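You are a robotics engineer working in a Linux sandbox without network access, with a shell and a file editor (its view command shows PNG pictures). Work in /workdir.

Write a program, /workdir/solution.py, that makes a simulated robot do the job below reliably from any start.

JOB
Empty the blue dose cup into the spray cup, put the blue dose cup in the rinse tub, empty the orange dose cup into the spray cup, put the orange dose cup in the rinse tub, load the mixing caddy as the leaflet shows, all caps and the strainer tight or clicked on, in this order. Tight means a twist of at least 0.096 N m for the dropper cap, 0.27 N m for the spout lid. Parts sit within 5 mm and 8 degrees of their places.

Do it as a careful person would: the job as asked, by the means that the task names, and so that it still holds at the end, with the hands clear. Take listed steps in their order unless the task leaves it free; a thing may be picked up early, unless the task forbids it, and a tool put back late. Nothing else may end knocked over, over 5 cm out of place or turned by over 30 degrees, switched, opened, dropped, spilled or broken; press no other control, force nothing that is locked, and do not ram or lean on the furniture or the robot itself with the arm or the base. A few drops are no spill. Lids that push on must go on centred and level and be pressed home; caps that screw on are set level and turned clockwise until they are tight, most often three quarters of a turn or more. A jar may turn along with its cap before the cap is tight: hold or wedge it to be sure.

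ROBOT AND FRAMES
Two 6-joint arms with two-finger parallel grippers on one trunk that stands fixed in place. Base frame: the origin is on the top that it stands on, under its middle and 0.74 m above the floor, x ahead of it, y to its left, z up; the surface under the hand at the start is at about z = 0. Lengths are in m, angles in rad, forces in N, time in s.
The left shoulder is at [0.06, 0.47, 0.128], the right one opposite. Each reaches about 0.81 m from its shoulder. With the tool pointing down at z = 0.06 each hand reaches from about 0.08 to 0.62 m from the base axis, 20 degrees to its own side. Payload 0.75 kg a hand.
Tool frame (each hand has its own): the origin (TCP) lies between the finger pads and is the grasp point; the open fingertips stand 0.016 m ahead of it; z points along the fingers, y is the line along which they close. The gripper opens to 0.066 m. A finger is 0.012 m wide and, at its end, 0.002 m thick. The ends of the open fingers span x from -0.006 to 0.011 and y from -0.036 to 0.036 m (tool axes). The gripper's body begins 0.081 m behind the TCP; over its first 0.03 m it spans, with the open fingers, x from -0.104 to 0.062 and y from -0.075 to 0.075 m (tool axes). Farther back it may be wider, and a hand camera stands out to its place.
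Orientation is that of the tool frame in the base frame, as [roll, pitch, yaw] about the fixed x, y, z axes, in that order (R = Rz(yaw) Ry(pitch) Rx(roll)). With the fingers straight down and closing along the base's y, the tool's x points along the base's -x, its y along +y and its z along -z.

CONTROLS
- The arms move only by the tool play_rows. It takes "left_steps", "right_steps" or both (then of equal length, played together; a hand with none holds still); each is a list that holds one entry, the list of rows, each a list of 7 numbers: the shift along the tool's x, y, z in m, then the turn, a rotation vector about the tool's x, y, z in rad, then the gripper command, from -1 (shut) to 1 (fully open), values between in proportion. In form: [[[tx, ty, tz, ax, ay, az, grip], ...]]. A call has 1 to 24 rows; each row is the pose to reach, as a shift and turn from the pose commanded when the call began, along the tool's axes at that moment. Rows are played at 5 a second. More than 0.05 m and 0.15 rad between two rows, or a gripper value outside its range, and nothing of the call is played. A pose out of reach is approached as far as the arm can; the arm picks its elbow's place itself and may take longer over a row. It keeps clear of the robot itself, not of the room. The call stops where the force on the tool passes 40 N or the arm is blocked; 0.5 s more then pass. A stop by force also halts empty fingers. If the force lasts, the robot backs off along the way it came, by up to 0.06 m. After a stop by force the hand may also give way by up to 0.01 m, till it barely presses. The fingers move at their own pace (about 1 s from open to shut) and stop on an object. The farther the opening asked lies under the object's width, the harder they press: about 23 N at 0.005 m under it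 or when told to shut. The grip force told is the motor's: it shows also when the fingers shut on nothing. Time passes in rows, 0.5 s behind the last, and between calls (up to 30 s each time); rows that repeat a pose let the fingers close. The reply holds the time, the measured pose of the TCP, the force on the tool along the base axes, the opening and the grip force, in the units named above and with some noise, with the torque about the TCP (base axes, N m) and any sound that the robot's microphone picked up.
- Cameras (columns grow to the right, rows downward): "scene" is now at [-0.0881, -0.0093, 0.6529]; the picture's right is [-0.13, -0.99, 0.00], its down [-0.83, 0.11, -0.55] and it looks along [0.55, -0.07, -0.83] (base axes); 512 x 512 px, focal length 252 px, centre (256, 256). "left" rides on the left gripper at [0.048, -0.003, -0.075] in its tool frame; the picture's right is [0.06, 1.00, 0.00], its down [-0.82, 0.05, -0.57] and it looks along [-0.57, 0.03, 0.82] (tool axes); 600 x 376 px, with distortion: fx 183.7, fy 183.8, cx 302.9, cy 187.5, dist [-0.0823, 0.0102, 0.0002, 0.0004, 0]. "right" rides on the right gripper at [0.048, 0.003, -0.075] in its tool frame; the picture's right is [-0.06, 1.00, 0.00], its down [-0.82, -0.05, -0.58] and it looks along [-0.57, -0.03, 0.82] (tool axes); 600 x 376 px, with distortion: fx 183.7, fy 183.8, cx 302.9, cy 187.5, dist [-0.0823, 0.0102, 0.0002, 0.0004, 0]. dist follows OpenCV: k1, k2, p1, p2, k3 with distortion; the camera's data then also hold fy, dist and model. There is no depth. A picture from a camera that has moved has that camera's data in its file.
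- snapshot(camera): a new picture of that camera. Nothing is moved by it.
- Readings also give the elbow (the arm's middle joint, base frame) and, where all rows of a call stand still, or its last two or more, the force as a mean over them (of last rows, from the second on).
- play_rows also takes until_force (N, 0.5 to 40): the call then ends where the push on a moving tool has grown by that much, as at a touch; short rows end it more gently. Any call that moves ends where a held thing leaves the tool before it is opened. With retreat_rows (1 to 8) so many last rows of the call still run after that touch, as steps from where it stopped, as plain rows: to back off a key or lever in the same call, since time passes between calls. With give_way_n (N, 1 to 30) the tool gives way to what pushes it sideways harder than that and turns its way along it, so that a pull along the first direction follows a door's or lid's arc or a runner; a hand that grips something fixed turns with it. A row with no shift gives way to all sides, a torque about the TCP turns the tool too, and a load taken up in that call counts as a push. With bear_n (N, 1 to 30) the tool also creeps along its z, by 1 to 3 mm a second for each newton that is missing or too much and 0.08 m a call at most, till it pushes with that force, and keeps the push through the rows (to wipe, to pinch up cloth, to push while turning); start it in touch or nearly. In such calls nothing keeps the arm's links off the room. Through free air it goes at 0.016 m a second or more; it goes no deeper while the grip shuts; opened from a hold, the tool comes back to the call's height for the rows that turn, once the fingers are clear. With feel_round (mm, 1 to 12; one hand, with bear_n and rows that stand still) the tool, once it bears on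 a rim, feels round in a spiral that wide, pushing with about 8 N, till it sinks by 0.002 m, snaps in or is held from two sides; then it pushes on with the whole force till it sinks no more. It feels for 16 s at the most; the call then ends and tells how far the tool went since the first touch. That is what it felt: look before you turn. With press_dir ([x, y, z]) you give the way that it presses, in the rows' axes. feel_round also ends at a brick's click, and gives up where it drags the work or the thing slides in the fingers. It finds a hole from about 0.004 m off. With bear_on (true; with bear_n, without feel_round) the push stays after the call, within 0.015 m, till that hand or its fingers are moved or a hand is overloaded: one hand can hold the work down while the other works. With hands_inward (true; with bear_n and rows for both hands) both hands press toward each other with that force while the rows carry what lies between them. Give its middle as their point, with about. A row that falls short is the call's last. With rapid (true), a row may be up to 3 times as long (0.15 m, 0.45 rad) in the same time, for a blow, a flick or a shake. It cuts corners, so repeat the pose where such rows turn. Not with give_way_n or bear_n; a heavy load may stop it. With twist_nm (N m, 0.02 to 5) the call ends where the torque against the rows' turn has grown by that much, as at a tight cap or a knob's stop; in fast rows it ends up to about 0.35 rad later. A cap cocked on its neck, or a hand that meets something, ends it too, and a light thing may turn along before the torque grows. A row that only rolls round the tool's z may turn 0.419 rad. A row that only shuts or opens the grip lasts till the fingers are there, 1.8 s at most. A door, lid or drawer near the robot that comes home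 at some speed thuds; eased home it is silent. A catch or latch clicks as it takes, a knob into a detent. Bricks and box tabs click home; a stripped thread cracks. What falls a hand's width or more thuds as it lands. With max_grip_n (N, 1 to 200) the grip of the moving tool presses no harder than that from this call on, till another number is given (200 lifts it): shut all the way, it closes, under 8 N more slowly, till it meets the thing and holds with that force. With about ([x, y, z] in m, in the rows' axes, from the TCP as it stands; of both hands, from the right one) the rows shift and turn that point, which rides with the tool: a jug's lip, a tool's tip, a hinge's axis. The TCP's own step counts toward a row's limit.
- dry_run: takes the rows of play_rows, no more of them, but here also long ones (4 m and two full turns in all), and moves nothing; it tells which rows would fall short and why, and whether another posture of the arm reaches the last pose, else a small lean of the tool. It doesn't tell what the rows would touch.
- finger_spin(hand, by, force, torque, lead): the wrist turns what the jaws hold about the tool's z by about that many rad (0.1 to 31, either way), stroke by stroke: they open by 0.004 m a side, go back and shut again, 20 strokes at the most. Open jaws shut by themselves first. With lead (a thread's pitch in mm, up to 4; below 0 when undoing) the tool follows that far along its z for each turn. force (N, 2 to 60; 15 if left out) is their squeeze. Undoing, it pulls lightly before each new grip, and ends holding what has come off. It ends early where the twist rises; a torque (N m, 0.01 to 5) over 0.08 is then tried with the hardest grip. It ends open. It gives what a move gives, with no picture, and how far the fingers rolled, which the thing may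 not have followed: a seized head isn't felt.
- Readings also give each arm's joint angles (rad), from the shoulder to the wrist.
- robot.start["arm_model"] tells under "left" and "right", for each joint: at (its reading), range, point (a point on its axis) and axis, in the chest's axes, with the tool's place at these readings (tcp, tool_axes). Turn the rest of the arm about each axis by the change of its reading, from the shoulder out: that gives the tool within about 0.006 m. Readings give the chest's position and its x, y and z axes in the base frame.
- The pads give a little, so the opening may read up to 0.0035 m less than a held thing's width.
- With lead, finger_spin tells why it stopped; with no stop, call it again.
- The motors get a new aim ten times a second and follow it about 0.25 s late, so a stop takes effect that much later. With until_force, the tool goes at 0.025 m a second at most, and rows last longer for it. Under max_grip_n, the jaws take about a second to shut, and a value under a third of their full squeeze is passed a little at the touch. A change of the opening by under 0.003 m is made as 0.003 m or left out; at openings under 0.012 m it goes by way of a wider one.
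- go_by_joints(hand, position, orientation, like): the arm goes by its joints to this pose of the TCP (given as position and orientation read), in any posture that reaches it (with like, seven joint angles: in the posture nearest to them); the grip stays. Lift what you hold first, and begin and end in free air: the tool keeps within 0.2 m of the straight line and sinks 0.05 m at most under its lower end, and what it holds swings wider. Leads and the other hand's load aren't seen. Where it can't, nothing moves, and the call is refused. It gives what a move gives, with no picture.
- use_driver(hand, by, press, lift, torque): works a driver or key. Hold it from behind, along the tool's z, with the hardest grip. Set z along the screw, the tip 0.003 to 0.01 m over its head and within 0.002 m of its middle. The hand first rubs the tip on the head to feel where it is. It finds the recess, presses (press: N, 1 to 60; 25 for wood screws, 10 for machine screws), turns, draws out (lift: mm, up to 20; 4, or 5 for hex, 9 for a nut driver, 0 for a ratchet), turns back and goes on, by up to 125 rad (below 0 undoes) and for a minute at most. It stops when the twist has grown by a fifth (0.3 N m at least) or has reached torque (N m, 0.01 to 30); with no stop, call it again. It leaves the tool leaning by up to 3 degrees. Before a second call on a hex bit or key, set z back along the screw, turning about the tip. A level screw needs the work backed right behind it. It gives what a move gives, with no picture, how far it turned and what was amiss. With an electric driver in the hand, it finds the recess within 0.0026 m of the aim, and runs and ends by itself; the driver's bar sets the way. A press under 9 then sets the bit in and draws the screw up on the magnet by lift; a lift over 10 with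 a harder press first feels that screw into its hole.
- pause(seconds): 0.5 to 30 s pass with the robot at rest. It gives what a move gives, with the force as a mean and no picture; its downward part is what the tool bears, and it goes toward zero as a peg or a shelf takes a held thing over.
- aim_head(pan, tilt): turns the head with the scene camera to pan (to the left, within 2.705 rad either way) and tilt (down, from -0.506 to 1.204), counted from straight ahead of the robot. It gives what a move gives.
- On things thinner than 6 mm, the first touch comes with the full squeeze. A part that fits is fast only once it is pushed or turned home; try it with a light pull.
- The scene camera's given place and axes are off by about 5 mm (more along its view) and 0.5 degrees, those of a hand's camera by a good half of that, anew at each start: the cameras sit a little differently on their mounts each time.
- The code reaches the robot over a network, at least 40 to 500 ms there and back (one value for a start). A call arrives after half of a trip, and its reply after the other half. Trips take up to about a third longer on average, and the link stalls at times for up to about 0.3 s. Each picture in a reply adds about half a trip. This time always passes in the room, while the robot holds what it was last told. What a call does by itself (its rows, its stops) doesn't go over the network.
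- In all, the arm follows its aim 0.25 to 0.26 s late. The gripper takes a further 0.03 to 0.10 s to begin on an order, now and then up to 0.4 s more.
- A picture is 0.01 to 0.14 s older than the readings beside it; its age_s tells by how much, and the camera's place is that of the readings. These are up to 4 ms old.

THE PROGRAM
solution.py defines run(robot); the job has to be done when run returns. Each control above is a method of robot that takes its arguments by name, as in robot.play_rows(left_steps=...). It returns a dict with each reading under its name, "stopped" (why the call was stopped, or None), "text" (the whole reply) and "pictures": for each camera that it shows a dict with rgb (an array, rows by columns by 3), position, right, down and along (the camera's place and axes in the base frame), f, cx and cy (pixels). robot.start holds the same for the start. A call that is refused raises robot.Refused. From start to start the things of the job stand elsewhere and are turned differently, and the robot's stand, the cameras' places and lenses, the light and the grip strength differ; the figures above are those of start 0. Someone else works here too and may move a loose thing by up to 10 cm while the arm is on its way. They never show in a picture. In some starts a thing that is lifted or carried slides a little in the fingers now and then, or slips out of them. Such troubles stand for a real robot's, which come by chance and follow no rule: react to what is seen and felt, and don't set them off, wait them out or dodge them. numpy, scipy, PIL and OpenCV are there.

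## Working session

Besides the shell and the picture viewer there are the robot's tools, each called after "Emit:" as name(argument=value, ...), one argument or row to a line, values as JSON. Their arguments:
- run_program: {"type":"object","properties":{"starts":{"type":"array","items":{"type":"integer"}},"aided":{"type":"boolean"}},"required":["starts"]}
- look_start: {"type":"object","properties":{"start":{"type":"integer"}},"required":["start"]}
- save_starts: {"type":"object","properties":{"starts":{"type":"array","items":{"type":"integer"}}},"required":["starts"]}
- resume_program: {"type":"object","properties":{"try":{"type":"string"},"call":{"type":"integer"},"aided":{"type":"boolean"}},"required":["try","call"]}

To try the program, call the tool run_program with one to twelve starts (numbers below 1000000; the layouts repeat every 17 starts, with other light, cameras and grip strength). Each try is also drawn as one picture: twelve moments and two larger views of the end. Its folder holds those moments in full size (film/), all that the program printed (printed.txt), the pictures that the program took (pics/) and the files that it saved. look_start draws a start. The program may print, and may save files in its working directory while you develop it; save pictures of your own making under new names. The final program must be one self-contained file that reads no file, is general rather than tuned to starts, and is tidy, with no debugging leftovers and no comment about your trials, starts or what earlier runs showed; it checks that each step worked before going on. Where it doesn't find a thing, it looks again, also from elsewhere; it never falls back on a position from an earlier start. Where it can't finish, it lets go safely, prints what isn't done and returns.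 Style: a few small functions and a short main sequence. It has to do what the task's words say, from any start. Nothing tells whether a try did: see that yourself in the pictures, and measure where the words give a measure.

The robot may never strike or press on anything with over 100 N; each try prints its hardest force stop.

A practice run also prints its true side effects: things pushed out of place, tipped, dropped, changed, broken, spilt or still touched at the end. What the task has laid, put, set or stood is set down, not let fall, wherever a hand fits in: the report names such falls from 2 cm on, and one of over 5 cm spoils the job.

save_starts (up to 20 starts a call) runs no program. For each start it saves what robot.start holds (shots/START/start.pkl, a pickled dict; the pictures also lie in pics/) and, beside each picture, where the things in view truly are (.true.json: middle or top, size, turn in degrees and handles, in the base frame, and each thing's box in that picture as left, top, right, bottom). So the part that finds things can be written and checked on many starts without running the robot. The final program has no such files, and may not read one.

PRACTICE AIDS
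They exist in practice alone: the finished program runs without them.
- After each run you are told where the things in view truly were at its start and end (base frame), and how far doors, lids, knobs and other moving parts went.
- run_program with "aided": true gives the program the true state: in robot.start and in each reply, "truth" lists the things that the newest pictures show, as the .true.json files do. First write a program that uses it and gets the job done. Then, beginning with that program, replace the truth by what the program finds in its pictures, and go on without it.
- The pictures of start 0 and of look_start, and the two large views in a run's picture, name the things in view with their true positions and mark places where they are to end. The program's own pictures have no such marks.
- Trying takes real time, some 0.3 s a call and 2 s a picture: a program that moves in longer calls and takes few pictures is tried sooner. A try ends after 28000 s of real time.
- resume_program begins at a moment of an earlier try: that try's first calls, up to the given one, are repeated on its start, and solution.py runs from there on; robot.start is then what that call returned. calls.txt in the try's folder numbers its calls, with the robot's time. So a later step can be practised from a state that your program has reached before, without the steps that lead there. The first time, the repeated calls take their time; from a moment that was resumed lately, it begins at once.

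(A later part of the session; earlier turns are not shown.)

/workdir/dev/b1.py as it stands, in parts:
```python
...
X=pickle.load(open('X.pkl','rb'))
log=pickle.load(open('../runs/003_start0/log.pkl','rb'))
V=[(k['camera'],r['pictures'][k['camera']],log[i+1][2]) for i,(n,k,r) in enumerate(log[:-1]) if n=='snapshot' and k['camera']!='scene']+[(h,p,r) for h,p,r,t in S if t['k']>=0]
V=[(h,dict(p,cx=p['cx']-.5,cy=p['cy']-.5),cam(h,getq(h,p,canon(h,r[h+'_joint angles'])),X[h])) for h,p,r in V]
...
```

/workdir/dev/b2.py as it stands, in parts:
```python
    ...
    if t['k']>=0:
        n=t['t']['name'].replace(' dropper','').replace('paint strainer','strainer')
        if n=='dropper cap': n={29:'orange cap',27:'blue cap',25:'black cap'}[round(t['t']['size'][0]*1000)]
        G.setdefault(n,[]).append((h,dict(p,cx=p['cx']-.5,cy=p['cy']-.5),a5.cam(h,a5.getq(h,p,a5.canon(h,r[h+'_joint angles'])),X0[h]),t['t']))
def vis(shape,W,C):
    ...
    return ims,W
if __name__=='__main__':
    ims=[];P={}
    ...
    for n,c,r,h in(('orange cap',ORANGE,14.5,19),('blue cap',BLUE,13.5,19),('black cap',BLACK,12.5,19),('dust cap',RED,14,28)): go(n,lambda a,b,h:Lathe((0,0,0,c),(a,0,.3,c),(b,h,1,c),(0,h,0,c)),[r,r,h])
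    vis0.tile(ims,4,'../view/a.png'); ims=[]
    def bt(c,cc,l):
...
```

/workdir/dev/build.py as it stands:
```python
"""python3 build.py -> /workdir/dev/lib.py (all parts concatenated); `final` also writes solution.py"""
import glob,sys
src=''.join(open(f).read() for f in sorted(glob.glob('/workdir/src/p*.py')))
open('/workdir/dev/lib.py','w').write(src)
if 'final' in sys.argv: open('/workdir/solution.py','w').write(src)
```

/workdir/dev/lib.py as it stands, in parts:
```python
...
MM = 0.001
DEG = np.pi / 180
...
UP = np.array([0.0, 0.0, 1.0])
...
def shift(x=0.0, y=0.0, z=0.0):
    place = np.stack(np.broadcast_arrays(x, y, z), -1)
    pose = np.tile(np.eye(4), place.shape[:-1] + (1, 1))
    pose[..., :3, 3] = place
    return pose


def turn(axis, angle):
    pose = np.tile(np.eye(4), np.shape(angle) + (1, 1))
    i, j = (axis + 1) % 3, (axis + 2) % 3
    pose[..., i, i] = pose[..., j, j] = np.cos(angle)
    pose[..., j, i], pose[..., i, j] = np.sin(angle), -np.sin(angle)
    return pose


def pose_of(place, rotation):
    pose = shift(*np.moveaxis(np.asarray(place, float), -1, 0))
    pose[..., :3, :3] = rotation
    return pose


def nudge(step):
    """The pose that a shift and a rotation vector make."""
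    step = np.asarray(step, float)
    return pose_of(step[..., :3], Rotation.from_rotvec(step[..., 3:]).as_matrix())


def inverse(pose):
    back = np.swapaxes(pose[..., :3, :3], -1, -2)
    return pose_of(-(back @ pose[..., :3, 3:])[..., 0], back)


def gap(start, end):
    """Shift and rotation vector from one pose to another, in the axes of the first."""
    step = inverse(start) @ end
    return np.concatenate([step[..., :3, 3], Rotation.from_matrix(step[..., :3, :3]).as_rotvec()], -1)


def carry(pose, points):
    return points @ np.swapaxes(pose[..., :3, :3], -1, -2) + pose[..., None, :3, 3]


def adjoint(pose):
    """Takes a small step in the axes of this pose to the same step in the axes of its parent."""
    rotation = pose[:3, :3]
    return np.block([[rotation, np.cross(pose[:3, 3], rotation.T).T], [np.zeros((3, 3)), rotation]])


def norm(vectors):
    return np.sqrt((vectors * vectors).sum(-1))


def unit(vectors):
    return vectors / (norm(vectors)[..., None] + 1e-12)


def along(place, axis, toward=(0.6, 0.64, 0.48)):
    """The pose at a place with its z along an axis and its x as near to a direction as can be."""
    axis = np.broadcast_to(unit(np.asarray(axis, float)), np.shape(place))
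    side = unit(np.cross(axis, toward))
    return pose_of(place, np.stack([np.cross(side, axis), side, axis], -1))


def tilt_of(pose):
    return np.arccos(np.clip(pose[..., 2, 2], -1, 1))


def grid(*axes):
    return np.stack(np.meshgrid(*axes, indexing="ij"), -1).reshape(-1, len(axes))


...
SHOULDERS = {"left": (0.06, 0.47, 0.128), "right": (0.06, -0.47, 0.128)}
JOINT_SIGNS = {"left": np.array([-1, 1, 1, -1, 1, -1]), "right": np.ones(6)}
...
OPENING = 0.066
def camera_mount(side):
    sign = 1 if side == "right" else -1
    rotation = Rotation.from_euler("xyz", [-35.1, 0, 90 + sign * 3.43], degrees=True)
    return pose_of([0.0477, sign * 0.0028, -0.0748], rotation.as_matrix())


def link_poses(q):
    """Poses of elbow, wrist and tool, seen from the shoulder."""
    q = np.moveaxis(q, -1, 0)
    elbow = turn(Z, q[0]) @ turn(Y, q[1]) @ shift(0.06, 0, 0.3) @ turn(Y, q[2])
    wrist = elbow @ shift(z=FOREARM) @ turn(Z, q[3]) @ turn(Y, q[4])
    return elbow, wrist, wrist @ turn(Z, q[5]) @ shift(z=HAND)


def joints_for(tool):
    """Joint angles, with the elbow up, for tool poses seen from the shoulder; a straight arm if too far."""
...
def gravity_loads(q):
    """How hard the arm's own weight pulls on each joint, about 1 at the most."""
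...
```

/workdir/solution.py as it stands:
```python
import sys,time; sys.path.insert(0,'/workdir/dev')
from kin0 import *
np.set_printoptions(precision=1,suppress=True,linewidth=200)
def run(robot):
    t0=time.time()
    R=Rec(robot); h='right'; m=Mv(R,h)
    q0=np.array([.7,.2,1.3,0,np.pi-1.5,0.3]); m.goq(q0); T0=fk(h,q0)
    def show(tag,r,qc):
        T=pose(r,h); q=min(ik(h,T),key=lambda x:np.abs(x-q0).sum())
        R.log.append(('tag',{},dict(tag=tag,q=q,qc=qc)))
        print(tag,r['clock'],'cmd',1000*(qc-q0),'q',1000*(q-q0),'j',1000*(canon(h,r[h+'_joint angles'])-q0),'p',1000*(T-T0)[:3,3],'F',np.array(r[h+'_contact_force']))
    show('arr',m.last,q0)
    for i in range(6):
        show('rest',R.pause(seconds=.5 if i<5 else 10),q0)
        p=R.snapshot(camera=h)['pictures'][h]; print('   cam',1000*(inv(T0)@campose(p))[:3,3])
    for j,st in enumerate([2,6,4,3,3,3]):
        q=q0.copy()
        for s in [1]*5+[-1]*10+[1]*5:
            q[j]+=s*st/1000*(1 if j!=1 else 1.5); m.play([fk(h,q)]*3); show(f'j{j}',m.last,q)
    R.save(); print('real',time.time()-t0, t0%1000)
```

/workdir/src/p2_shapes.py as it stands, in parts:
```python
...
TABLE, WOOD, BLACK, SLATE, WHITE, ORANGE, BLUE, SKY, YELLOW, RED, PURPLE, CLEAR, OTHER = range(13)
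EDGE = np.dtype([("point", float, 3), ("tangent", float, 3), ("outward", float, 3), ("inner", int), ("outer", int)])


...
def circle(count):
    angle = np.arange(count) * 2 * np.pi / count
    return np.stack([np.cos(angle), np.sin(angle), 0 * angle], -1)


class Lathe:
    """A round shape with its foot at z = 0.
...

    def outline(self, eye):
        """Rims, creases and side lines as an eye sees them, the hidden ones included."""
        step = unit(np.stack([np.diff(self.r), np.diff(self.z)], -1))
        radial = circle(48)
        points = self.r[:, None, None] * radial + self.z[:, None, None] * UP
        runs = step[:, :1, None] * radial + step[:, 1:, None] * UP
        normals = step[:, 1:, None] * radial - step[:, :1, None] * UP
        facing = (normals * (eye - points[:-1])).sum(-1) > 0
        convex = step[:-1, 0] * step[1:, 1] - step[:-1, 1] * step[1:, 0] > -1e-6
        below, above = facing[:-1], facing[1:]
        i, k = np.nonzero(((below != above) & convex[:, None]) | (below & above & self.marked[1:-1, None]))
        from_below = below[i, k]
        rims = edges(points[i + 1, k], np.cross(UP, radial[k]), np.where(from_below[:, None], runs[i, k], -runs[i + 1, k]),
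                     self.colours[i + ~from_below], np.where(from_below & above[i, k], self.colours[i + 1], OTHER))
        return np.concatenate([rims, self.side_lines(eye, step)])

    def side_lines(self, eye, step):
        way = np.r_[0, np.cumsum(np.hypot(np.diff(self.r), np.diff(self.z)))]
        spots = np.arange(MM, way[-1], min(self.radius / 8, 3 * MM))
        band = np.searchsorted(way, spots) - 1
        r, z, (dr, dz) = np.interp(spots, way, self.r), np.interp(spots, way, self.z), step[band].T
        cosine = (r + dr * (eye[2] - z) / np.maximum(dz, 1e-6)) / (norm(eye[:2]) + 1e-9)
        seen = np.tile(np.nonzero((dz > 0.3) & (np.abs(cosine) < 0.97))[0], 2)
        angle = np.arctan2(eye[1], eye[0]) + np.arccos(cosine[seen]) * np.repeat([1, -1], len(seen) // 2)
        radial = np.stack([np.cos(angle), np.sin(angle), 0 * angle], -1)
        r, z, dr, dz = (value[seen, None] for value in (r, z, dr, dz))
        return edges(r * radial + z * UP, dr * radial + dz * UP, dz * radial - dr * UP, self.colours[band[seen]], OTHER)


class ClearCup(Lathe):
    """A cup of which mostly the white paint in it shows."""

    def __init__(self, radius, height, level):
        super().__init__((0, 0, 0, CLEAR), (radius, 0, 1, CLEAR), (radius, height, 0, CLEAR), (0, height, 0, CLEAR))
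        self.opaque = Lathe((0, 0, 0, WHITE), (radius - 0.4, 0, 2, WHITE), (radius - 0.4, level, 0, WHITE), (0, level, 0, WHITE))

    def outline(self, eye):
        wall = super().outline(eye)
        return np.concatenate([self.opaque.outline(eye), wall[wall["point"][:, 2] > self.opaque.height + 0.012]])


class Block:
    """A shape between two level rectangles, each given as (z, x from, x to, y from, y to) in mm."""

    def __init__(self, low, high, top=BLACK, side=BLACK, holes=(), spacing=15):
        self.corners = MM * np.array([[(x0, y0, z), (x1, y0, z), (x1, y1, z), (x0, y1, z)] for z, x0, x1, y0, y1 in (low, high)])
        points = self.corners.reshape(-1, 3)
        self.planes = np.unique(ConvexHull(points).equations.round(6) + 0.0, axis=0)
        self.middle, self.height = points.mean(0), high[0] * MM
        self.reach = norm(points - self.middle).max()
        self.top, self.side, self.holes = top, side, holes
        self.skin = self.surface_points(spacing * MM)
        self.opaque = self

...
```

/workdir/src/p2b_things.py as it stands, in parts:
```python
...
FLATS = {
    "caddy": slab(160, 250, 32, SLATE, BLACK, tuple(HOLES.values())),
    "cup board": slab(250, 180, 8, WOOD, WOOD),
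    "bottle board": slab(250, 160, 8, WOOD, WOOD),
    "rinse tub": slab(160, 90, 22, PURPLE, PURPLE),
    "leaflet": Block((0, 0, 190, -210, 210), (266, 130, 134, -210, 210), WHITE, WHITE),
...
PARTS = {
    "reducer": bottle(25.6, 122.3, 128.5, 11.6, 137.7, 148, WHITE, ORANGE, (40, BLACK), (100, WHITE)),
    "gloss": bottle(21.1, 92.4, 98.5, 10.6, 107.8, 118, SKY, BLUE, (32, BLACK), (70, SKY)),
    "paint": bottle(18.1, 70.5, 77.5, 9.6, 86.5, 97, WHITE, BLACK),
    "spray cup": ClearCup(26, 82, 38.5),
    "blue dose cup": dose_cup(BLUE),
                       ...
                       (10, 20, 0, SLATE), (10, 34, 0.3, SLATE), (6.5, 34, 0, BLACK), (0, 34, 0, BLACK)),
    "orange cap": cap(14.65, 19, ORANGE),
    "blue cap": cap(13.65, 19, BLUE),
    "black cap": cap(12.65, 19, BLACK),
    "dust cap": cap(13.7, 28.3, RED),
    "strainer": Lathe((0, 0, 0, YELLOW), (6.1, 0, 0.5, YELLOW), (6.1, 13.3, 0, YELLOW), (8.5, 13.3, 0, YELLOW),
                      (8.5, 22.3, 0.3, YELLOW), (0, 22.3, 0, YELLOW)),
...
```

View /workdir/view/c.png

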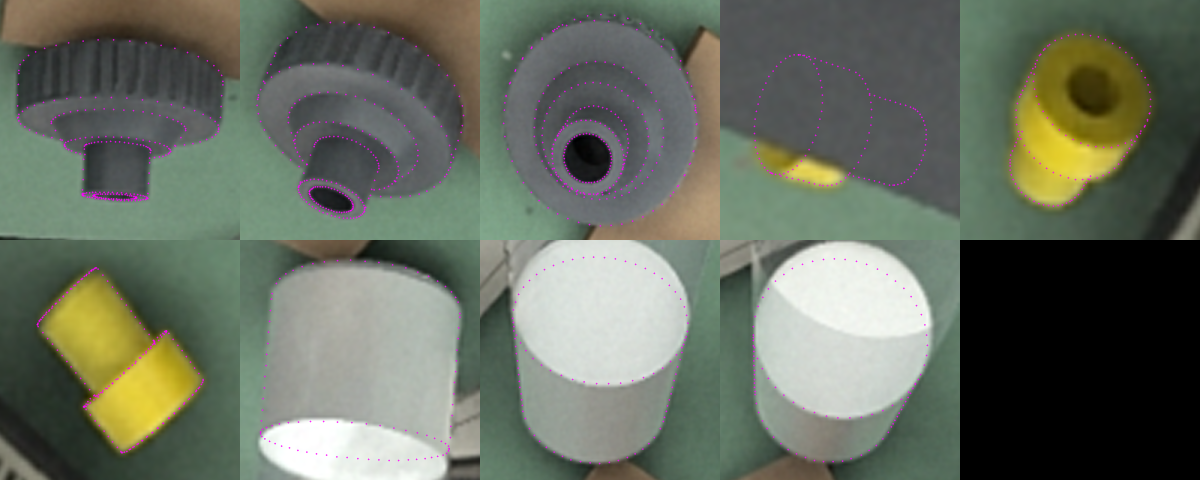

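```bash
cd /workdir; python3 - <<'E'
s=open('src/p2_shapes.py').read()
s=s.replace('''EDGE = np.dtype([("point", float, 3), ("tangent", float, 3), ("outward", float, 3), ("inner", int), ("outer", int)])''','''EDGE = np.dtype([("point", float, 3), ("tangent", float, 3), ("outward", float, 3),
                 ("inner", int), ("outer", int), ("liquid", bool)])''')
a=s.index('class ClearCup'); b=s.index('class Block')
s=s[:a]+'''class ClearCup(Lathe):
    """A cup of which mostly the white paint in it shows."""

    def __init__(self, radius, height, level):
        super().__init__((0, 0, 0, CLEAR), (radius, 0, 1, CLEAR), (radius, height, 0, CLEAR), (0, height, 0, CLEAR))
        self.opaque = Lathe((0, 0, 0, WHITE), (radius - 0.3, 0, 2, WHITE), (radius - 0.3, level, 0, WHITE), (0, level, 0, WHITE))

    def outline(self, eye):
        paint, wall = self.opaque.outline(eye), super().outline(eye)
        depth = self.opaque.height - paint["point"][:, 2]
        paint["liquid"] = depth < 1e-6
        return np.concatenate([paint[paint["liquid"] | (depth > 0.006)], wall[wall["point"][:, 2] > self.opaque.height + 0.015]])


'''+s[b:]
s=s.replace('''    def side_lines(self, eye, step):''','''    def facing(self, poses, eye):
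        """The same poses, spun so that their x points toward the eye."""
        return along(poses[:, :3, 3], poses[:, :3, 2], eye - poses[:, :3, 3])

    def side_lines(self, eye, step):''')
s=s.replace('''    def outline(self, eye):
        found = []''','''    def facing(self, poses, eye):
        return poses

    def outline(self, eye):
        found = []''')
s=s.replace("self.top, self.side, self.holes = top, side, holes","self.top, self.side, self.holes, self.colours = top, side, holes, np.array([top])")
open('src/p2_shapes.py','w').write(s)
s=open('src/p2b_things.py').read()
s=s.replace("ClearCup(26, 82, 38.5)","ClearCup(26, 82, 44)").replace("(32, BLACK)","(31.5, BLACK)")
s+='''FINGERS = [(sign, Block((z0, x0, x1, *sorted((sign * y0, sign * y1))), (z1, x2, x3, *sorted((sign * y2, sign * y3))), spacing=spacing))
           for sign in (1, -1) for z0, x0, x1, y0, y1, z1, x2, x3, y2, y3, spacing in
           ((-45, -23, 25, 6, 27, 16, -1.5, 10.5, 0, 3, 6), (-78, -27, 27, 6, 30, -45, -25, 27, 6, 30, 14))]
HAND_BLOCKS = [Block((z0, *rectangle), (z1, *rectangle)) for z0, z1, *rectangle in
               ((-111, -78, -31, 31, -76, 76), (-142, -84, -105, -30, -31, 31), (-99, -73, 30, 64, -23, 23), (-215, -111, -32, 36, -34, 34))]
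FOREARM_BLOCK = Block((-30, -28, 28, -36, 36), (325, -28, 28, -36, 36), spacing=25)
UPPER_ARM_BLOCK = Block((0, -25, 25, -45, 45), (320, -25, 80, -45, 45), spacing=30)
PEDESTAL = Lathe((0, 0, 0, BLACK), (110, 0, 0, BLACK), (110, 16, 0, BLACK), (72, 16, 0, BLACK), (72, 160, 0, BLACK), (0, 160, 0, BLACK))
POLE = Lathe((0, 0, 0, SLATE), (52, 0, 0, SLATE), (52, 40, 0, SLATE), (35, 40, 0, SLATE), (35, 620, 0, SLATE), (0, 620, 0, SLATE))
FIXTURES = [(PEDESTAL, shift(*place[:2])) for place in SHOULDERS.values()] + [(POLE, shift())]
TABLE_LOW, TABLE_HIGH = np.array([-0.04, -0.70]), np.array([0.72, 0.54])
'''
open('src/p2b_things.py','w').write(s)
E
cat > src/p3_vision.py <<'E'


# ---------------------------------------------------------------- pictures

TABLE_RGB = np.array([110, 148, 120], np.float32)
# Mean and spread of brightness, redness and blueness for each colour, in the light that gives the table TABLE_RGB.
PALETTE = (
    (TABLE, -0.05, -0.09, -0.07, 0.25, 0.025, 0.02),
    (WOOD, 0.0, 0.09, -0.08, 0.3, 0.03, 0.02),
    (BLACK, -1.2, 0.0, 0.0, 0.4, 0.03, 0.03),
    (SLATE, -0.35, -0.005, 0.02, 0.25, 0.02, 0.02),
    (WHITE, 0.45, 0.0, -0.005, 0.2, 0.02, 0.02),
    (ORANGE, -0.1, 0.25, -0.16, 0.4, 0.06, 0.04),
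    (BLUE, -0.3, -0.16, 0.22, 0.4, 0.05, 0.06),
    (SKY, 0.3, -0.06, 0.06, 0.3, 0.03, 0.03),
    (YELLOW, 0.1, 0.03, -0.3, 0.3, 0.03, 0.07),
    (RED, -0.2, 0.4, 0.0, 0.4, 0.08, 0.03),
    (PURPLE, -0.2, 0.12, 0.22, 0.4, 0.04, 0.05),
)


def colour_features(rgb):
    total = rgb.sum(-1) + 30
    return np.stack([np.log(total / (TABLE_RGB.sum() + 30)), (rgb[..., 0] - rgb[..., 1]) / total, (rgb[..., 2] - rgb[..., 1]) / total], -1)


@lru_cache
def colour_table():
    features = colour_features(grid(*[np.arange(64) * 5.0 + 2.5] * 3))
    likelihood = np.zeros((len(features), OTHER + 1), np.float32)
    likelihood[:, OTHER] = 0.3
    for colour, *numbers in PALETTE:
        misfit = (((features - numbers[:3]) / numbers[3:]) ** 2).sum(-1)
        likelihood[:, colour] += (1 + misfit / 8) ** -5.5 / np.prod(numbers[3:]) / 16
    return likelihood / likelihood.sum(-1, keepdims=True)


def likeness(rgb, colour):
    """How surely pixels have a colour, from 0 to 1."""
    cell = np.clip(rgb / 5, 0, 63).astype(np.int32)
    return colour_table()[(cell[..., 0] * 64 + cell[..., 1]) * 64 + cell[..., 2], colour]


class View:
    """A picture with the camera that took it and the robot's parts as they stood."""

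    def __init__(self, camera, picture, robot_bodies):
        self.camera, self.rgb, self.robot_bodies = camera, picture["rgb"], robot_bodies
        axes = Rotation.from_matrix(np.stack([picture["right"], picture["down"], picture["along"]], -1))
        self.setting = camera.setting(pose_of(picture["position"], axes.as_matrix()))
        self.focal = np.array([picture["f"], picture.get("fy", picture["f"])])
        self.centre = np.array([picture["cx"], picture["cy"]]) - 0.5
        self.lens = picture.get("dist", np.zeros(5))
        pixels = self.rgb[::2, ::2].reshape(-1, 3).astype(np.float32)
        table = pixels[(pixels[:, 1] > 1.15 * pixels[:, 0]) & (pixels[:, 1] > 1.08 * pixels[:, 2]) & (pixels[:, 1] > 50)]
        if len(table) > 1500:
            camera.gain = TABLE_RGB / np.median(table, 0)
        self.gain = camera.gain
        self.refresh()

    def refresh(self):
        self.pose = self.camera.camera_at(self.setting)
        self.eye = self.pose[:3, 3]

    def project(self, points):
        """Pixels of points, and whether they lie in the picture."""
        local = (points - self.eye) @ self.pose[:3, :3]
        flat = local[..., :2] / np.maximum(local[..., 2:], 1e-3)
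        square = (flat * flat).sum(-1, keepdims=True)
        k1, k2, p1, p2 = self.lens[:4]
        scale = 1 + square * (k1 + k2 * square) + 2 * (p2 * flat[..., :1] + p1 * flat[..., 1:])
        pixels = (flat * scale + square * (p2, p1)) * self.focal + self.centre
        inside = ((pixels > 3) & (pixels < np.array(self.rgb.shape[1::-1]) - 4)).all(-1) & (square[..., 0] < 5)
        return np.clip(pixels, -100, 1000), inside

    def likeness_at(self, points, colour):
        pixels, inside = self.project(points)
        cells = (pixels * inside[..., None] + 0.5).astype(int)
        return likeness(self.rgb[cells[..., 1], cells[..., 0]] * self.gain, colour), inside

    def strips(self, pixels, normals, offsets):
        """The colours along a line across each outline point."""
        lines = pixels[:, None] + offsets[:, None] * normals[:, None]
        image, sideways = self.rgb.astype(np.float32), normals[:, None, ::-1] * (1, -1)
        return sum(cv2.remap(image, (lines + k * sideways).astype(np.float32), None, cv2.INTER_CUBIC, borderMode=cv2.BORDER_REPLICATE)
                   for k in (-1, 0, 1)) * (self.gain / 3)


def hidden(eye, points, bodies, margin):
    """Whether the lines of sight to points pass through one of the bodies, or nearer to it than the margin."""
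    length, rays = norm(points - eye), unit(points - eye)
    blocked = np.zeros(len(points), bool)
    for shape, pose in bodies:
        middle = pose[:3, :3] @ shape.opaque.middle + pose[:3, 3] - eye
        nearest = rays @ middle
        half = np.sqrt(np.maximum((shape.opaque.reach + margin) ** 2 - middle @ middle + nearest ** 2, 0))
        start, end = np.maximum(nearest - half, 0), np.minimum(nearest + half, length - 2 * MM)
        near = np.nonzero((start < end) & ~blocked)[0]
        way = np.linspace(start[near], end[near], 24, axis=-1)
        distance = shape.opaque.distance(carry(inverse(pose), eye + way[..., None] * rays[near, None]))
        blocked[near] = (distance < np.minimum(0.1 * (length[near, None] - way) - 0.8 * MM, margin)).any(-1)
    return blocked


def find_edges(view, outline, pixels, normals, reach):
    """For each outline point: how far out along its normal the fitting edge lies, and how sure that is."""
    offsets = np.arange(-np.ceil(reach.max()) - 4, np.ceil(reach.max()) + 4.1, 0.5)
    strips = view.strips(pixels, normals, offsets)
    strength = 2 * norm(gaussian_filter1d(strips, 1.2, axis=1, order=1))
    inner = gaussian_filter1d(likeness(strips, outline["inner"][:, None]), 1.0, axis=1)
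    before, behind = np.roll(inner, 4, 1), np.roll(inner, -4, 1)
    clear, crease = (outline["inner"] == CLEAR)[:, None], (outline["inner"] == outline["outer"])[:, None]
    fine = np.clip((5 - reach[:, None]) / 2.5, 0, 1)
    colours = np.where(crease, 0, np.maximum(before - behind, 0)) + fine * np.where(clear, 0.5, 0.08 + 0.3 * before)
    peak = (strength >= np.roll(strength, 1, 1)) & (strength >= np.roll(strength, -1, 1)) & (np.abs(offsets) <= reach[:, None])
    sureness = peak * np.clip((strength - 2) / 6, 0, 1) * colours
    best = (sureness * np.sqrt(np.minimum(strength, 25)) * np.exp(-(offsets / reach[:, None]) ** 2)).argmax(1).clip(1, len(offsets) - 2)
    rows = np.arange(len(best))
    left, middle, right = (strength[rows, best + k] for k in (-1, 0, 1))
    between = np.clip((left - right) / np.minimum(left - 2 * middle + right, -1e-6), -1, 1)
    return offsets[best] + 0.25 * between, np.minimum(sureness[rows, best], 1)


@lru_cache(None)
def sketch(shape, direction):
    """Pairs of points just inside and outside a shape's outline, and its colour there, from a rough direction."""
    eye = shape.middle + 0.4 * unit(np.array(direction) + 0.01)
    outline = shape.outline(eye)
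    outline = outline[(outline["inner"] != outline["outer"]) & (outline["inner"] != CLEAR)]
    outline = outline[~hidden(eye, outline["point"], [(shape, np.eye(4))], -0.5 * MM)]
    outline = outline[np.linspace(0, len(outline) - 1, min(len(outline), int(24 + 400 * shape.reach))).astype(int)]
    sight = unit(outline["point"] - eye)
    across = unit(np.cross(outline["tangent"], sight))
    across *= np.sign((across * outline["outward"]).sum(-1, keepdims=True)) * np.clip(shape.reach / 5, 3 * MM, 4.5 * MM)
    return np.stack([outline["point"] - across, outline["point"] + across]), outline["inner"]


def resemblance(view, shape, poses):
    """How well a picture shows a shape at each of many poses, 1 at best."""
    poses = shape.facing(poses, view.eye)
    eyes = carry(inverse(poses), view.eye[None])[:, 0]
    directions, groups = np.unique(np.round(4 * unit(eyes - shape.middle)).astype(int), axis=0, return_inverse=True)
    scores = np.zeros(len(poses))
    for group, direction in enumerate(directions):
        pairs, colours = sketch(shape, tuple(direction))
        members = groups.ravel() == group
        (inner, outer), inside = view.likeness_at(carry(poses[members], pairs[:, None]), colours)
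        inside = inside.all(0)
        scores[members] = (inside * inner * (1 - 0.85 * outer)).sum(-1) / np.maximum(inside.sum(-1), 0.6 * len(colours))
    return scores
E
cat > src/p4_world.py <<'E'


# ---------------------------------------------------------------- what is believed about robot and things

class Belief:
    """Mean and covariance of all unknown errors."""

    def __init__(self):
        self.mean, self.covariance = np.zeros(0), np.zeros((0, 0))

    def add(self, spreads):
        slot = np.arange(len(spreads)) + len(self.mean)
        self.mean, self.covariance = np.pad(self.mean, (0, len(slot))), np.pad(self.covariance, (0, len(slot)))
        self.loosen(slot, np.diag(np.square(spreads)))
        return slot

    def fade(self, slot, share):
        self.mean[slot] *= share
        self.covariance[slot] *= share
        self.covariance[:, slot] *= share

    def loosen(self, slot, covariance):
        self.covariance[np.ix_(slot, slot)] += covariance

    def twists(self, slot, pose_for):
        """How a pose that depends on a slot's errors moves with each error, in the base frame."""
        poses = pose_for(self.mean[slot] + 1e-6 * np.eye(len(slot) + 1, len(slot)))
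        twists = np.zeros((6, len(self.mean)))
        twists[:, slot] = adjoint(poses[-1]) @ gap(poses[-1], poses[:-1]).T / 1e-6
        return twists


def spread(across, height, tilt, yaw):
    return np.array([across, across, height, tilt, tilt, yaw])


class Head:
    """The scene camera."""

    def __init__(self, belief):
        self.belief, self.name, self.gain = belief, "scene", np.ones(3, np.float32)
        self.slot = belief.add(spread(5 * MM, 8 * MM, 0.5 * DEG, 0.5 * DEG))

    def setting(self, told_pose):
        return told_pose

    def camera_at(self, told_pose, errors=None):
        return told_pose @ nudge(self.belief.mean[self.slot] if errors is None else errors)


class ArmModel:
    """Where an arm truly is at given joint readings."""

    BASE, OFFSETS, SAG, REST, MOUNT = (slice(i, i + 6) for i in range(0, 30, 6))
    REST_SPREAD = spread(0.5 * MM, 0.5 * MM, 0.002, 0.002)

    def __init__(self, belief, name):
        self.belief, self.name, self.gain = belief, name, np.ones(3, np.float32)
        self.slot = belief.add(np.r_[spread(5 * MM, 4 * MM, 0.005, 0.005), [0.03] * 6, [0.008] * 6,
                                     self.REST_SPREAD, spread(3 * MM, 3 * MM, 0.006, 0.006)])
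        self.told_shoulder, self.mount = shift(*SHOULDERS[name]), camera_mount(name)
        self.q, self.seen_at, self.width = np.zeros(6), np.zeros(6), OPENING

    def setting(self, told_camera):
        return joints_for(inverse(self.told_shoulder) @ told_camera @ inverse(self.mount))

    def links_at(self, q, errors=None):
        errors = self.belief.mean[self.slot] if errors is None else errors
        shoulder = self.told_shoulder @ nudge(errors[..., self.BASE])
        q = q + errors[..., self.OFFSETS] + errors[..., self.SAG] * gravity_loads(q)
        elbow, _, tool = link_poses(q)
        return shoulder @ turn(Z, q[..., 0]) @ turn(Y, q[..., 1]), shoulder @ elbow, shoulder @ tool @ nudge(errors[..., self.REST])

    def tool_at(self, q, errors=None):
        return self.links_at(q, errors)[2]

    def camera_at(self, q, errors=None):
        errors = self.belief.mean[self.slot] if errors is None else errors
        return self.tool_at(q, errors) @ self.mount @ nudge(errors[..., self.MOUNT])

    def joints_to(self, tool):
        """The readings at which the tool truly has a pose."""
        errors = self.belief.mean[self.slot]
        q = joints_for(inverse(self.told_shoulder @ nudge(errors[self.BASE])) @ tool @ inverse(nudge(errors[self.REST])))
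        q = q - errors[self.OFFSETS]
        return q - errors[self.SAG] * gravity_loads(q)

    @property
    def tool(self):
        return self.tool_at(self.q)

    def bodies(self, q=None, width=None):
        """Shapes and poses of fingers, hand and links."""
        upper_arm, forearm, tool = self.links_at(self.q if q is None else q)
        half = (self.width if width is None else width) / 2
        return ([(shape, tool @ shift(y=sign * half)) for sign, shape in FINGERS] + [(shape, tool) for shape in HAND_BLOCKS]
                + [(FOREARM_BLOCK, forearm), (UPPER_ARM_BLOCK, upper_arm)])

    def forget_posture(self):
        """What the model left unexplained in one posture holds less in another."""
        share = np.exp(-0.03 - norm(self.q - self.seen_at) / 0.7)
        self.belief.fade(self.slot[self.REST], share)
        self.belief.loosen(self.slot[self.REST], np.diag((1 - share ** 2) * self.REST_SPREAD ** 2))
        self.seen_at = self.q


class Thing:
    """A shape with its pose: in the base frame, or in the tool frame of the arm that holds it."""

    def __init__(self, belief, name, shape):
        self.belief, self.name, self.shape = belief, name, shape
        self.slot = belief.add(np.r_[np.zeros(6), 4 * MM])
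        self.anchor, self.holder, self.known, self.seated = np.eye(4), None, False, False

    @property
    def local_pose(self):
        return self.anchor @ nudge(self.belief.mean[self.slot[:6]])

    @property
    def pose(self):
        return self.holder.tool @ self.local_pose if self.holder else self.local_pose

    @property
    def middle(self):
        return carry(self.pose, self.shape.middle[None])[0]

    def put(self, pose, spreads, holder=None):
        self.anchor, self.holder, self.known = inverse(holder.tool) @ pose if holder else pose, holder, True
        self.belief.fade(self.slot[:6], 0)
        self.loosen(spreads)

    def loosen(self, spreads):
        """Adds doubt along and about the base's axes, at the thing's middle; if held, the tool's axes, at the TCP."""
        frame = inverse(self.local_pose) @ (np.eye(4) if self.holder else shift(*self.middle))
        self.belief.loosen(self.slot[:6], adjoint(frame) @ np.diag(spreads ** 2) @ adjoint(frame).T)

    def twists(self):
        """How its pose, and the level of a liquid in it, move with each error."""
        twists = np.zeros((7, len(self.belief.mean)))
        if self.holder:
            twists[:6] = self.belief.twists(self.holder.slot, lambda errors: self.holder.tool_at(self.holder.q, errors))
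        twists[:6, self.slot[:6]], twists[6, self.slot[6]] = adjoint(self.pose), 1
        return twists

    def placed(self, outline):
        """Outline points in the base frame, with a liquid's surface level."""
        pose, points = self.pose, outline["point"].copy()
        rise = self.belief.mean[self.slot[6]] - points[:, :2] @ pose[2, :2] / max(pose[2, 2], 0.5)
        points[:, 2] += outline["liquid"] * rise
        return carry(pose, points)


class World:
    """All things, and the ways to correct and find them in pictures."""

    def __init__(self, belief, arms):
        self.belief, self.arms, self.head = belief, arms, Head(belief)
        self.things = {name: Thing(belief, name, shape) for name, shape in {**FLATS, **PARTS}.items()}

    def __getitem__(self, name):
        return self.things[name]

    def known(self, names=None):
        return [thing for name, thing in self.things.items() if thing.known and (names is None or name in names)]

    def bodies(self, without=()):
        return FIXTURES + [(thing.shape, thing.pose) for thing in self.known() if thing not in without]

    def view(self, camera, picture):
        bodies = [body for arm in self.arms for body in arm.bodies()[:len(FINGERS) if arm is camera else None]]
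        return View(camera, picture, bodies)

    def visible_outline(self, view, thing):
        pose = thing.pose
        outline = thing.shape.outline(carry(inverse(pose), view.eye[None])[0])
        outline = outline[view.project(carry(pose, outline["point"]))[1]]
        outline = outline[~hidden(view.eye, carry(pose, outline["point"]), [(thing.shape, pose)], -0.5 * MM)]
        return outline[~hidden(view.eye, thing.placed(outline), view.robot_bodies + self.bodies([thing]), 1.5 * MM)]

    def measure(self, view, thing, outline, camera_twists, zoom):
        """Finds the edges near a thing's outline, and how they would move with its pose against the camera."""
        points, rotation = thing.placed(outline), thing.pose[:3, :3]
        pixels = view.project(points)[0]
        slopes = np.stack([view.project(points + 1e-5 * axis)[0] - pixels for axis in np.eye(3)], -1) / 1e-5
        tangents, outward = ((slopes @ (outline[field] @ rotation.T)[..., None])[..., 0] for field in ("tangent", "outward"))
        normals = unit(tangents)[:, ::-1] * (1, -1)
        normals *= np.where((normals * outward).sum(-1, keepdims=True) < 0, -1, 1)
        pulls = (normals[:, None] @ slopes)[:, 0]
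        rows = np.c_[pulls, np.cross(points, pulls), outline["liquid"] * (pulls @ rotation[:, 2])]
        twists = thing.twists() - np.pad(camera_twists, ((0, 1), (0, 0)))
        doubt = np.sqrt(np.abs(((rows @ (twists @ self.belief.covariance @ twists.T)) * rows).sum(-1)))
        reach = np.maximum(np.minimum(1.5 + 2.5 * doubt, 28) * zoom, 2)
        frame = np.pad(adjoint(shift(*thing.middle)), (0, 1))
        floor = frame @ np.diag(np.r_[spread(0.15 * MM, 0.15 * MM, 0.1 * MM / thing.shape.reach, 0.1 * MM / thing.shape.reach), 0] ** 2) @ frame.T
        return Sighting(rows, twists, floor, reach, *find_edges(view, outline, pixels, normals, reach))

    def correct(self, view, things):
        """Fits the belief to the outlines of things in a picture; gives for each the share that was found."""
        belief, prior, zoom, settled = self.belief, self.belief.mean.copy(), 1.0, 0
        view.refresh()
        camera_twists = belief.twists(view.camera.slot, lambda errors: view.camera.camera_at(view.setting, errors))
        for round_number in range(12):
            if round_number % 2 == 0:
                outlines = {thing: self.visible_outline(view, thing) for thing in things}
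            sightings = {thing: self.measure(view, thing, outline, camera_twists, zoom)
                         for thing, outline in outlines.items() if len(outline) >= 10}
            if not sightings:
                return {}
            start = belief.mean.copy()
            for sharpness in (0.4, 1, 1):
                parts = [sighting.evidence(belief.mean - start, start - prior, sharpness) for sighting in sightings.values()]
                information, pull = (sum(part) for part in zip(*parts))
                covariance = np.linalg.solve(np.eye(len(prior)) + belief.covariance @ information, belief.covariance)
                belief.mean = prior + covariance @ pull
            view.refresh()
            zoom *= 0.62
            settled += all(sighting.reach.max() <= 2 for sighting in sightings.values())
            if settled == 2:
                break
        belief.covariance = (covariance + covariance.T) / 2
        return {thing: sighting.found_share() for thing, sighting in sightings.items()}

    def floor_under(self, points, without=()):
        """Height of what a thing would stand on at these places."""
        floor = np.zeros(points.shape[:-1])
        for flat in self.known(FLOOR_HEIGHTS):
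            if flat not in without:
                local = carry(inverse(flat.pose), points)[..., :2]
                floor = np.maximum(floor, FLOOR_HEIGHTS[flat.name] * (np.abs(local) < flat.shape.corners[0, 2, :2]).all(-1))
        return floor

    def resting(self, thing, spots, lying):
        """Poses of a thing that stands or lies with its middle over spots, given as x, y and heading."""
        poses = shift(spots[:, 0], spots[:, 1]) @ turn(Z, spots[:, 2])
        if thing.name in FLATS:
            return poses
        poses = poses @ turn(Y, lying * np.pi / 2) @ shift(*-thing.shape.middle)
        poses[:, 2, 3] += self.floor_under(spots) + np.where(lying, thing.shape.radius, thing.shape.height / 2)
        return poses

    def rate(self, thing, poses, views):
        """How well the pictures that should show it agree with a thing at each pose."""
        shape, others = thing.shape, self.bodies([thing])
        middles = carry(poses, shape.opaque.middle[None] if thing.name in PARTS else UP[None] * shape.height)[:, 0]
        total, weights = np.zeros(len(poses)), np.zeros(len(poses))
        for view in views:
            seen = np.nonzero(view.project(middles)[1])[0]
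            if thing.name in PARTS:
                seen = seen[~hidden(view.eye, middles[seen], view.robot_bodies + others, 0)]
            if len(seen):
                weight = np.clip(view.focal[0] * shape.reach / norm(middles[seen] - view.eye) / 12, 0, 1)
                total[seen] += weight * resemblance(view, shape, poses[seen])
                weights[seen] += weight
        return total / (weights + 0.1)

    def likely_spots(self, thing, views, low, high, lying):
        """Places between two corners where the pictures show one of the thing's colours and nothing else stands."""
        shape = thing.shape.opaque
        step = np.clip(shape.reach / 5, 3 * MM, 7 * MM)
        spots = grid(np.arange(low[0], high[0], step), np.arange(low[1], high[1], step), [0])
        middles = carry(self.resting(thing, spots, lying), shape.middle[None])[:, 0]
        if lying:
            middles[:, :2] = spots[:, :2]
        hits, looks = np.zeros(len(spots)), np.zeros(len(spots))
        for view in views:
            shares, inside = view.likeness_at(middles[:, None], np.unique(shape.colours[shape.colours != OTHER]))
            hits, looks = hits + shares.sum(-1) * inside[:, 0], looks + inside[:, 0]
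        chosen = hits > 0.25 * looks
        if thing.name in PARTS:
            chosen[chosen] = clearance(middles[chosen], self.bodies([thing])) > 0.6 * min(shape.radius, shape.height / 2)
        return spots[chosen]

    def search(self, thing, views, low=TABLE_LOW, high=TABLE_HIGH):
        """The resting pose between two corners that fits the pictures best, and its rating."""
        random, best = np.random.default_rng(0), (None, 0.0)
        for lying, headings in WAYS_TO_REST.get(thing.name, STANDING_OR_LYING):
            spots = self.likely_spots(thing, views, low, high, lying)
            spots = (spots[:, None] + np.outer(headings, UP)).reshape(-1, 3)
            if not len(spots):
                continue
            spots = spots[random.permutation(len(spots))[:20000]]
            for scatter in (1, 0.6, 0.3, 0):
                poses = self.resting(thing, spots, lying)
                ratings = self.rate(thing, poses, views)
                leaders = spots[np.argsort(-ratings)[:int(3 + 27 * scatter)]]
                jitter = scatter * random.normal(size=(20, len(leaders), 3)) * (3 * MM, 3 * MM, 3 * MM / thing.shape.reach)
                spots = np.concatenate([leaders, (leaders + jitter).reshape(-1, 3)])
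            if ratings.max() - 0.04 * lying > best[1]:
                best = poses[ratings.argmax()], ratings.max() - 0.04 * lying
        return best

    def resting_spread(self, thing, pose, across):
        """The doubt about a resting pose: little in height and tilt, unless it lies or may lean on a board's edge."""
        if thing.name in FLATS:
            return spread(across, 0.05 * MM, 0.0005, across / thing.shape.reach)
        floors = self.floor_under(pose[:3, 3] + (thing.shape.radius + 4 * MM) * circle(16))
        if tilt_of(pose) < 45 * DEG and np.ptp(floors) == 0:
            return spread(across, 0.2 * MM, 0.2 * DEG, 0)
        return spread(across, 3 * MM, min(6 * MM / thing.shape.reach, 12 * DEG), across / thing.shape.reach)


@dataclass
class Sighting:
    """The edges found near one thing's outline in one picture."""
    rows: np.ndarray
    twists: np.ndarray
    floor: np.ndarray
    reach: np.ndarray
    offsets: np.ndarray
    sureness: np.ndarray

    def evidence(self, since_search, before_search, sharpness):
        """Information matrix and vector; edges far from the present fit count little."""
        scale = self.reach / 4
        misfit = sharpness * (self.offsets - self.rows @ (self.twists @ since_search)) / scale
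        weighted = self.rows.T * self.sureness / (1 + misfit ** 2) / scale ** 2
        information = weighted @ self.rows
        soften = np.linalg.inv(np.eye(7) + information @ self.floor)
        pull = weighted @ self.offsets + information @ self.twists @ before_search
        return self.twists.T @ soften @ information @ self.twists, self.twists.T @ soften @ pull

    def found_share(self):
        return np.mean((np.abs(self.offsets) < 1) & (self.sureness > 0.15)), len(self.offsets)


def clearance(points, bodies):
    """Distance from points to the nearest of the bodies, up to 4 cm."""
    flat = points.reshape(-1, 3)
    distance = np.full(len(flat), 0.04)
    for shape, pose in bodies:
        near = np.nonzero(norm(flat - (pose[:3, :3] @ shape.middle + pose[:3, 3])) < shape.reach + 0.04)[0]
        distance[near] = np.minimum(distance[near], shape.distance(carry(inverse(pose), flat[near])))
    return distance.reshape(points.shape[:-1])
E
cat >> src/p2b_things.py <<'E'
FLOOR_HEIGHTS = {"caddy": 0.032, "cup board": 0.008, "bottle board": 0.008, "rinse tub": 0.004}
STANDING_OR_LYING = ((False, [0]), (True, np.arange(0, 360, 15) * DEG))
WAYS_TO_REST = {**{name: ((False, np.arange(-24, 25, 4) * DEG),) for name in FLATS},
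                "rinse tub": ((False, np.arange(-90, 90, 6) * DEG),), "spout lid": STANDING_OR_LYING[:1]}
E
cat > dev/dv.py <<'E'
# dev helpers on top of lib
import pickle,json,time,sys
sys.path.insert(0,'/workdir/dev')
import lib
from lib import *
np.set_printoptions(precision=4,suppress=True,linewidth=200)
def tile(ims,n,path):
    h,w=max(i.shape[0] for i in ims),max(i.shape[1] for i in ims); W=np.zeros((h*((len(ims)+n-1)//n),w*n,3),np.uint8)
    for j,im in enumerate(ims): W[j//n*h:j//n*h+im.shape[0],j%n*w:j%n*w+im.shape[1]]=im
    cv2.imwrite(path,W[...,::-1])
def readq(arm,r):
    arm.q=JOINT_SIGNS[arm.name]*np.array(r[arm.name+'_joint angles'])[[0,1,3,4,5,6]]; arm.width=r[arm.name+'_width']
def new_world():
    b=Belief(); arms=[ArmModel(b,n) for n in('left','right')]; return World(b,arms)
def overlay(w,view,s=1,robot=False,crop=None):
    A=np.array([[s,0,(s-1)/2],[0,s,(s-1)/2]],float); size=(int(view.rgb.shape[1]*s),int(view.rgb.shape[0]*s))
    if crop is not None:
        c=view.project(crop[0])[0]; s=crop[2]/(2*crop[1]*view.focal[0]/norm(crop[0]-view.eye)); A=np.array([[s,0,crop[2]/2-s*c[0]],[0,s,crop[2]/2-s*c[1]]]); size=(crop[2],crop[2])
    im=cv2.warpAffine(view.rgb,A,size,flags=cv2.INTER_CUBIC)
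    def dots(P,c):
        uv,ok=view.project(P)
        for u in (uv[ok]@A[:,:2].T+A[:,2]).round().astype(int):
            if 0<=u[0]<size[0] and 0<=u[1]<size[1]: im[u[1]:u[1]+1+(s>2.5),u[0]:u[0]+1+(s>2.5)]=c
    for t in w.known(): dots(t.placed(w.visible_outline(view,t)),(255,0,255))
    if robot:
        for sh,p in view.robot_bodies+FIXTURES: dots(carry(p,sh.skin),(255,255,0))
    return im
def truth_name(t):
    n=t['name'].replace(' dropper','').replace('paint strainer','strainer').replace('mixing ','').replace(' inside','')
    if n=='dropper cap': n={29:'orange cap',27:'blue cap',25:'black cap'}[round(t['size'][0]*1000)]
    return n
def truths(s):
    T={}
    for c in('scene','left','right'):
        for t in json.load(open(f'/workdir/shots/{s%17}/pics/000_{c}.true.json'))['things']: T.setdefault(truth_name(t),t)
    return T
E
cat > dev/b3.py <<'E'
from dv import *
def flats(w,v):
    for n in FLATS:
        t=w[n]; t0=time.time(); lo,hi=TABLE_LOW.copy(),TABLE_HIGH.copy()
        if n=='cup board': lo[1]=w['caddy'].pose[1,3]
        if n=='bottle board': hi[1]=w['caddy'].pose[1,3]
        if n=='leaflet': lo[0]=.35
        p,r=w.search(t,[v],lo,hi); t.put(p,w.resting_spread(t,p,.008)); print(n,p[:3,3],round(np.arctan2(p[1,0],p[0,0])/DEG),round(r,2),round(time.time()-t0,1),end=' | ')
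    print()
if __name__=='__main__':
    log=pickle.load(open('../runs/003_start0/log.pkl','rb'))
    w=new_world(); st=log[0][2]
    for a in w.arms: readq(a,st)
    v0=w.view(w.head,st['pictures']['scene']); flats(w,v0); print({t.name:f for t,f in w.correct(v0,w.known()).items()})
    V=[]
    for i,(n,k,r) in enumerate(log[:-1]):
        if n=='snapshot' and k['camera']!='scene':
            for a in w.arms: readq(a,log[i+1][2])
            a=w.arms[k['camera']=='right']; a.forget_posture(); v=w.view(a,r['pictures'][a.name]); t0=time.time(); V.append(v)
            if len(V)%3==1:
                f=w.correct(v,w.known()); print(a.name,{t.name[:5]:round(x[0],2) for t,x in f.items()},round(time.time()-t0,2))
    for t in w.known(): print(t.name,t.pose[:3,3],np.arctan2(t.pose[1,0],t.pose[0,0])/DEG)
    for a in w.arms: print((1000*w.belief.mean[a.slot].reshape(5,6)).round(1)); print((1000*np.sqrt(np.diag(w.belief.covariance))[a.slot].reshape(5,6)).round(1))
    for v in V+[v0]: v.refresh()
    tile([overlay(w,v,1.5,True) for v in (V[15],V[39],V[57],v0)],2,'../view/a.png')
    pickle.dump((w.belief.mean,{t.name:t.pose for t in w.known()}),open('W0.pkl','wb'))
E
cd dev; python3 build.py; export OMP_NUM_THREADS=1; time python3 b3.py
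```

```text
caddy [ 0.3333 -0.0981  0.    ] -1 0.69 0.8 | cup board [0.3359 0.1515 0.    ] 0 0.7 0.3 | bottle board [ 0.3358 -0.3411  0.    ] 1 0.69 0.3 | rinse tub [0.317 0.351 0.   ] 19 0.53 0.2 | leaflet [ 0.5345 -0.1087  0.    ] 0 0.45 0.9 | 
{'caddy': (np.float64(0.9), 120), 'cup board': (np.float64(0.6938775510204082), 49), 'bottle board': (np.float64(0.8059701492537313), 201), 'rinse tub': (np.float64(0.9349593495934959), 123), 'leaflet': (np.float64(0.36666666666666664), 60)}
left {'caddy': np.float64(0.97), 'cup b': np.float64(0.21), 'bottl': np.float64(0.8), 'leafl': np.float64(1.0)} 0.16
left {'caddy': np.float64(0.93), 'cup b': np.float64(0.37), 'bottl': np.float64(0.67), 'rinse': np.float64(0.62), 'leafl': np.float64(0.88)} 0.16
left {'caddy': np.float64(0.99), 'cup b': np.float64(0.15), 'bottl': np.float64(0.78), 'leafl': np.float64(0.91)} 0.16
left {'caddy': np.float64(0.93), 'cup b': np.float64(0.07), 'bottl': np.float64(0.54), 'leafl': np.float64(1.0)} 0.11
left {'caddy': np.float64(0.95), 'cup b': np.float64(0.18), 'bottl': np.float64(0.41), 'leafl': np.float64(0.71)} 0.11
left {'caddy': np.float64(0.99), 'cup b': np.float64(0.36), 'bottl': np.float64(0.76), 'rinse': np.float64(0.61), 'leafl': np.float64(0.92)} 0.09
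left {'caddy': np.float64(0.98), 'cup b': np.float64(0.49), 'bottl': np.float64(0.62), 'rinse': np.float64(0.75), 'leafl': np.float64(0.93)} 0.08
left {'caddy': np.float64(0.99), 'cup b': np.float64(0.0), 'bottl': np.float64(0.33), 'leafl': np.float64(1.0)} 0.08
left {'caddy': np.float64(0.91), 'cup b': np.float64(0.58), 'bottl': np.float64(0.76), 'leafl': np.float64(0.88)} 0.1
left {'caddy': np.float64(0.97), 'cup b': np.float64(0.52), 'bottl': np.float64(0.43), 'rinse': np.float64(0.93), 'leafl': np.float64(0.84)} 0.09
right {'caddy': np.float64(0.54), 'cup b': np.float64(0.68), 'bottl': np.float64(0.47), 'rinse': np.float64(0.87), 'leafl': np.float64(0.99)} 0.2
right {'caddy': np.float64(0.99), 'cup b': np.float64(0.37), 'bottl': np.float64(0.68), 'leafl': np.float64(1.0)} 0.14
right {'caddy': np.float64(0.97), 'cup b': np.float64(0.41), 'bottl': np.float64(0.63), 'leafl': np.float64(0.9)} 0.1
right {'caddy': np.float64(0.96), 'cup b': np.float64(0.51), 'bottl': np.float64(0.62), 'leafl': np.float64(1.0)} 0.1
right {'caddy': np.float64(0.9), 'cup b': np.float64(0.47), 'bottl': np.float64(0.48), 'rinse': np.float64(0.58), 'leafl': np.float64(0.88)} 0.09
right {'caddy': np.float64(0.99), 'cup b': np.float64(0.41), 'bottl': np.float64(0.66), 'leafl': np.float64(1.0)} 0.09
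right {'caddy': np.float64(0.99), 'cup b': np.float64(0.54), 'bottl': np.float64(0.56), 'leafl': np.float64(0.88)} 0.08
right {'caddy': np.float64(0.98), 'cup b': np.float64(0.44), 'bottl': np.float64(0.64), 'leafl': np.float64(0.97)} 0.11
right {'caddy': np.float64(0.89), 'cup b': np.float64(0.59), 'bottl': np.float64(0.36), 'leafl': np.float64(0.97)} 0.11
right {'caddy': np.float64(0.99), 'cup b': np.float64(0.78), 'bottl': np.float64(0.5), 'rinse': np.float64(0.91)} 0.1
caddy [ 0.3352 -0.0967  0.    ] 0.4685128481898977
cup board [ 0.3507  0.155  -0.    ] -0.2921425210696802
bottle board [ 0.3378 -0.3413 -0.    ] 0.4252559491345536
rinse tub [ 0.3182  0.3576 -0.    ] 18.760901782508856
leaflet [ 0.5332 -0.1089  0.0001] 0.40648814372013026
[[ -3.3  -2.    1.6   8.7  -5.1   0.3]
 [ 12.2 -21.   18.7  -7.2  -2.1  11. ]
 [  0.    9.5   0.5   5.1  -4.8   0. ]
 [ -0.   -0.   -0.   -0.    0.1   0. ]
 [  2.3  -0.6  -4.2  -2.3  -4.2  -3.2]]
[[3.2 2.5 1.1 3.9 2.4 4.9]
 [6.9 5.8 7.6 1.5 2.2 6.2]
 [8.  4.7 7.  3.4 3.1 8. ]
 [0.5 0.5 0.5 2.  2.  2. ]
 [0.4 0.5 0.7 0.8 3.4 4.8]]
[[ -5.8  -3.1   0.    5.7   1.1   0.2]
 [ 12.3  18.  -21.8   6.4 -36.5  49.5]
 [  0.   -6.5   4.7  -0.7  -4.1   0. ]
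 [  0.    0.    0.    0.   -0.    0. ]
 [ -0.6   0.1  -3.1   0.5   3.7   4.4]]
[[3.3 2.5 1.7 3.1 2.9 4.9]
 [7.  7.1 7.9 2.  2.9 6.4]
 [8.  5.4 7.2 4.4 4.3 8. ]
 [0.5 0.5 0.5 2.  2.  2. ]
 [0.4 0.7 1.  0.9 3.4 4.8]]
real	0m5.781s
user	0m5.256s
sys	0m0.424s
```

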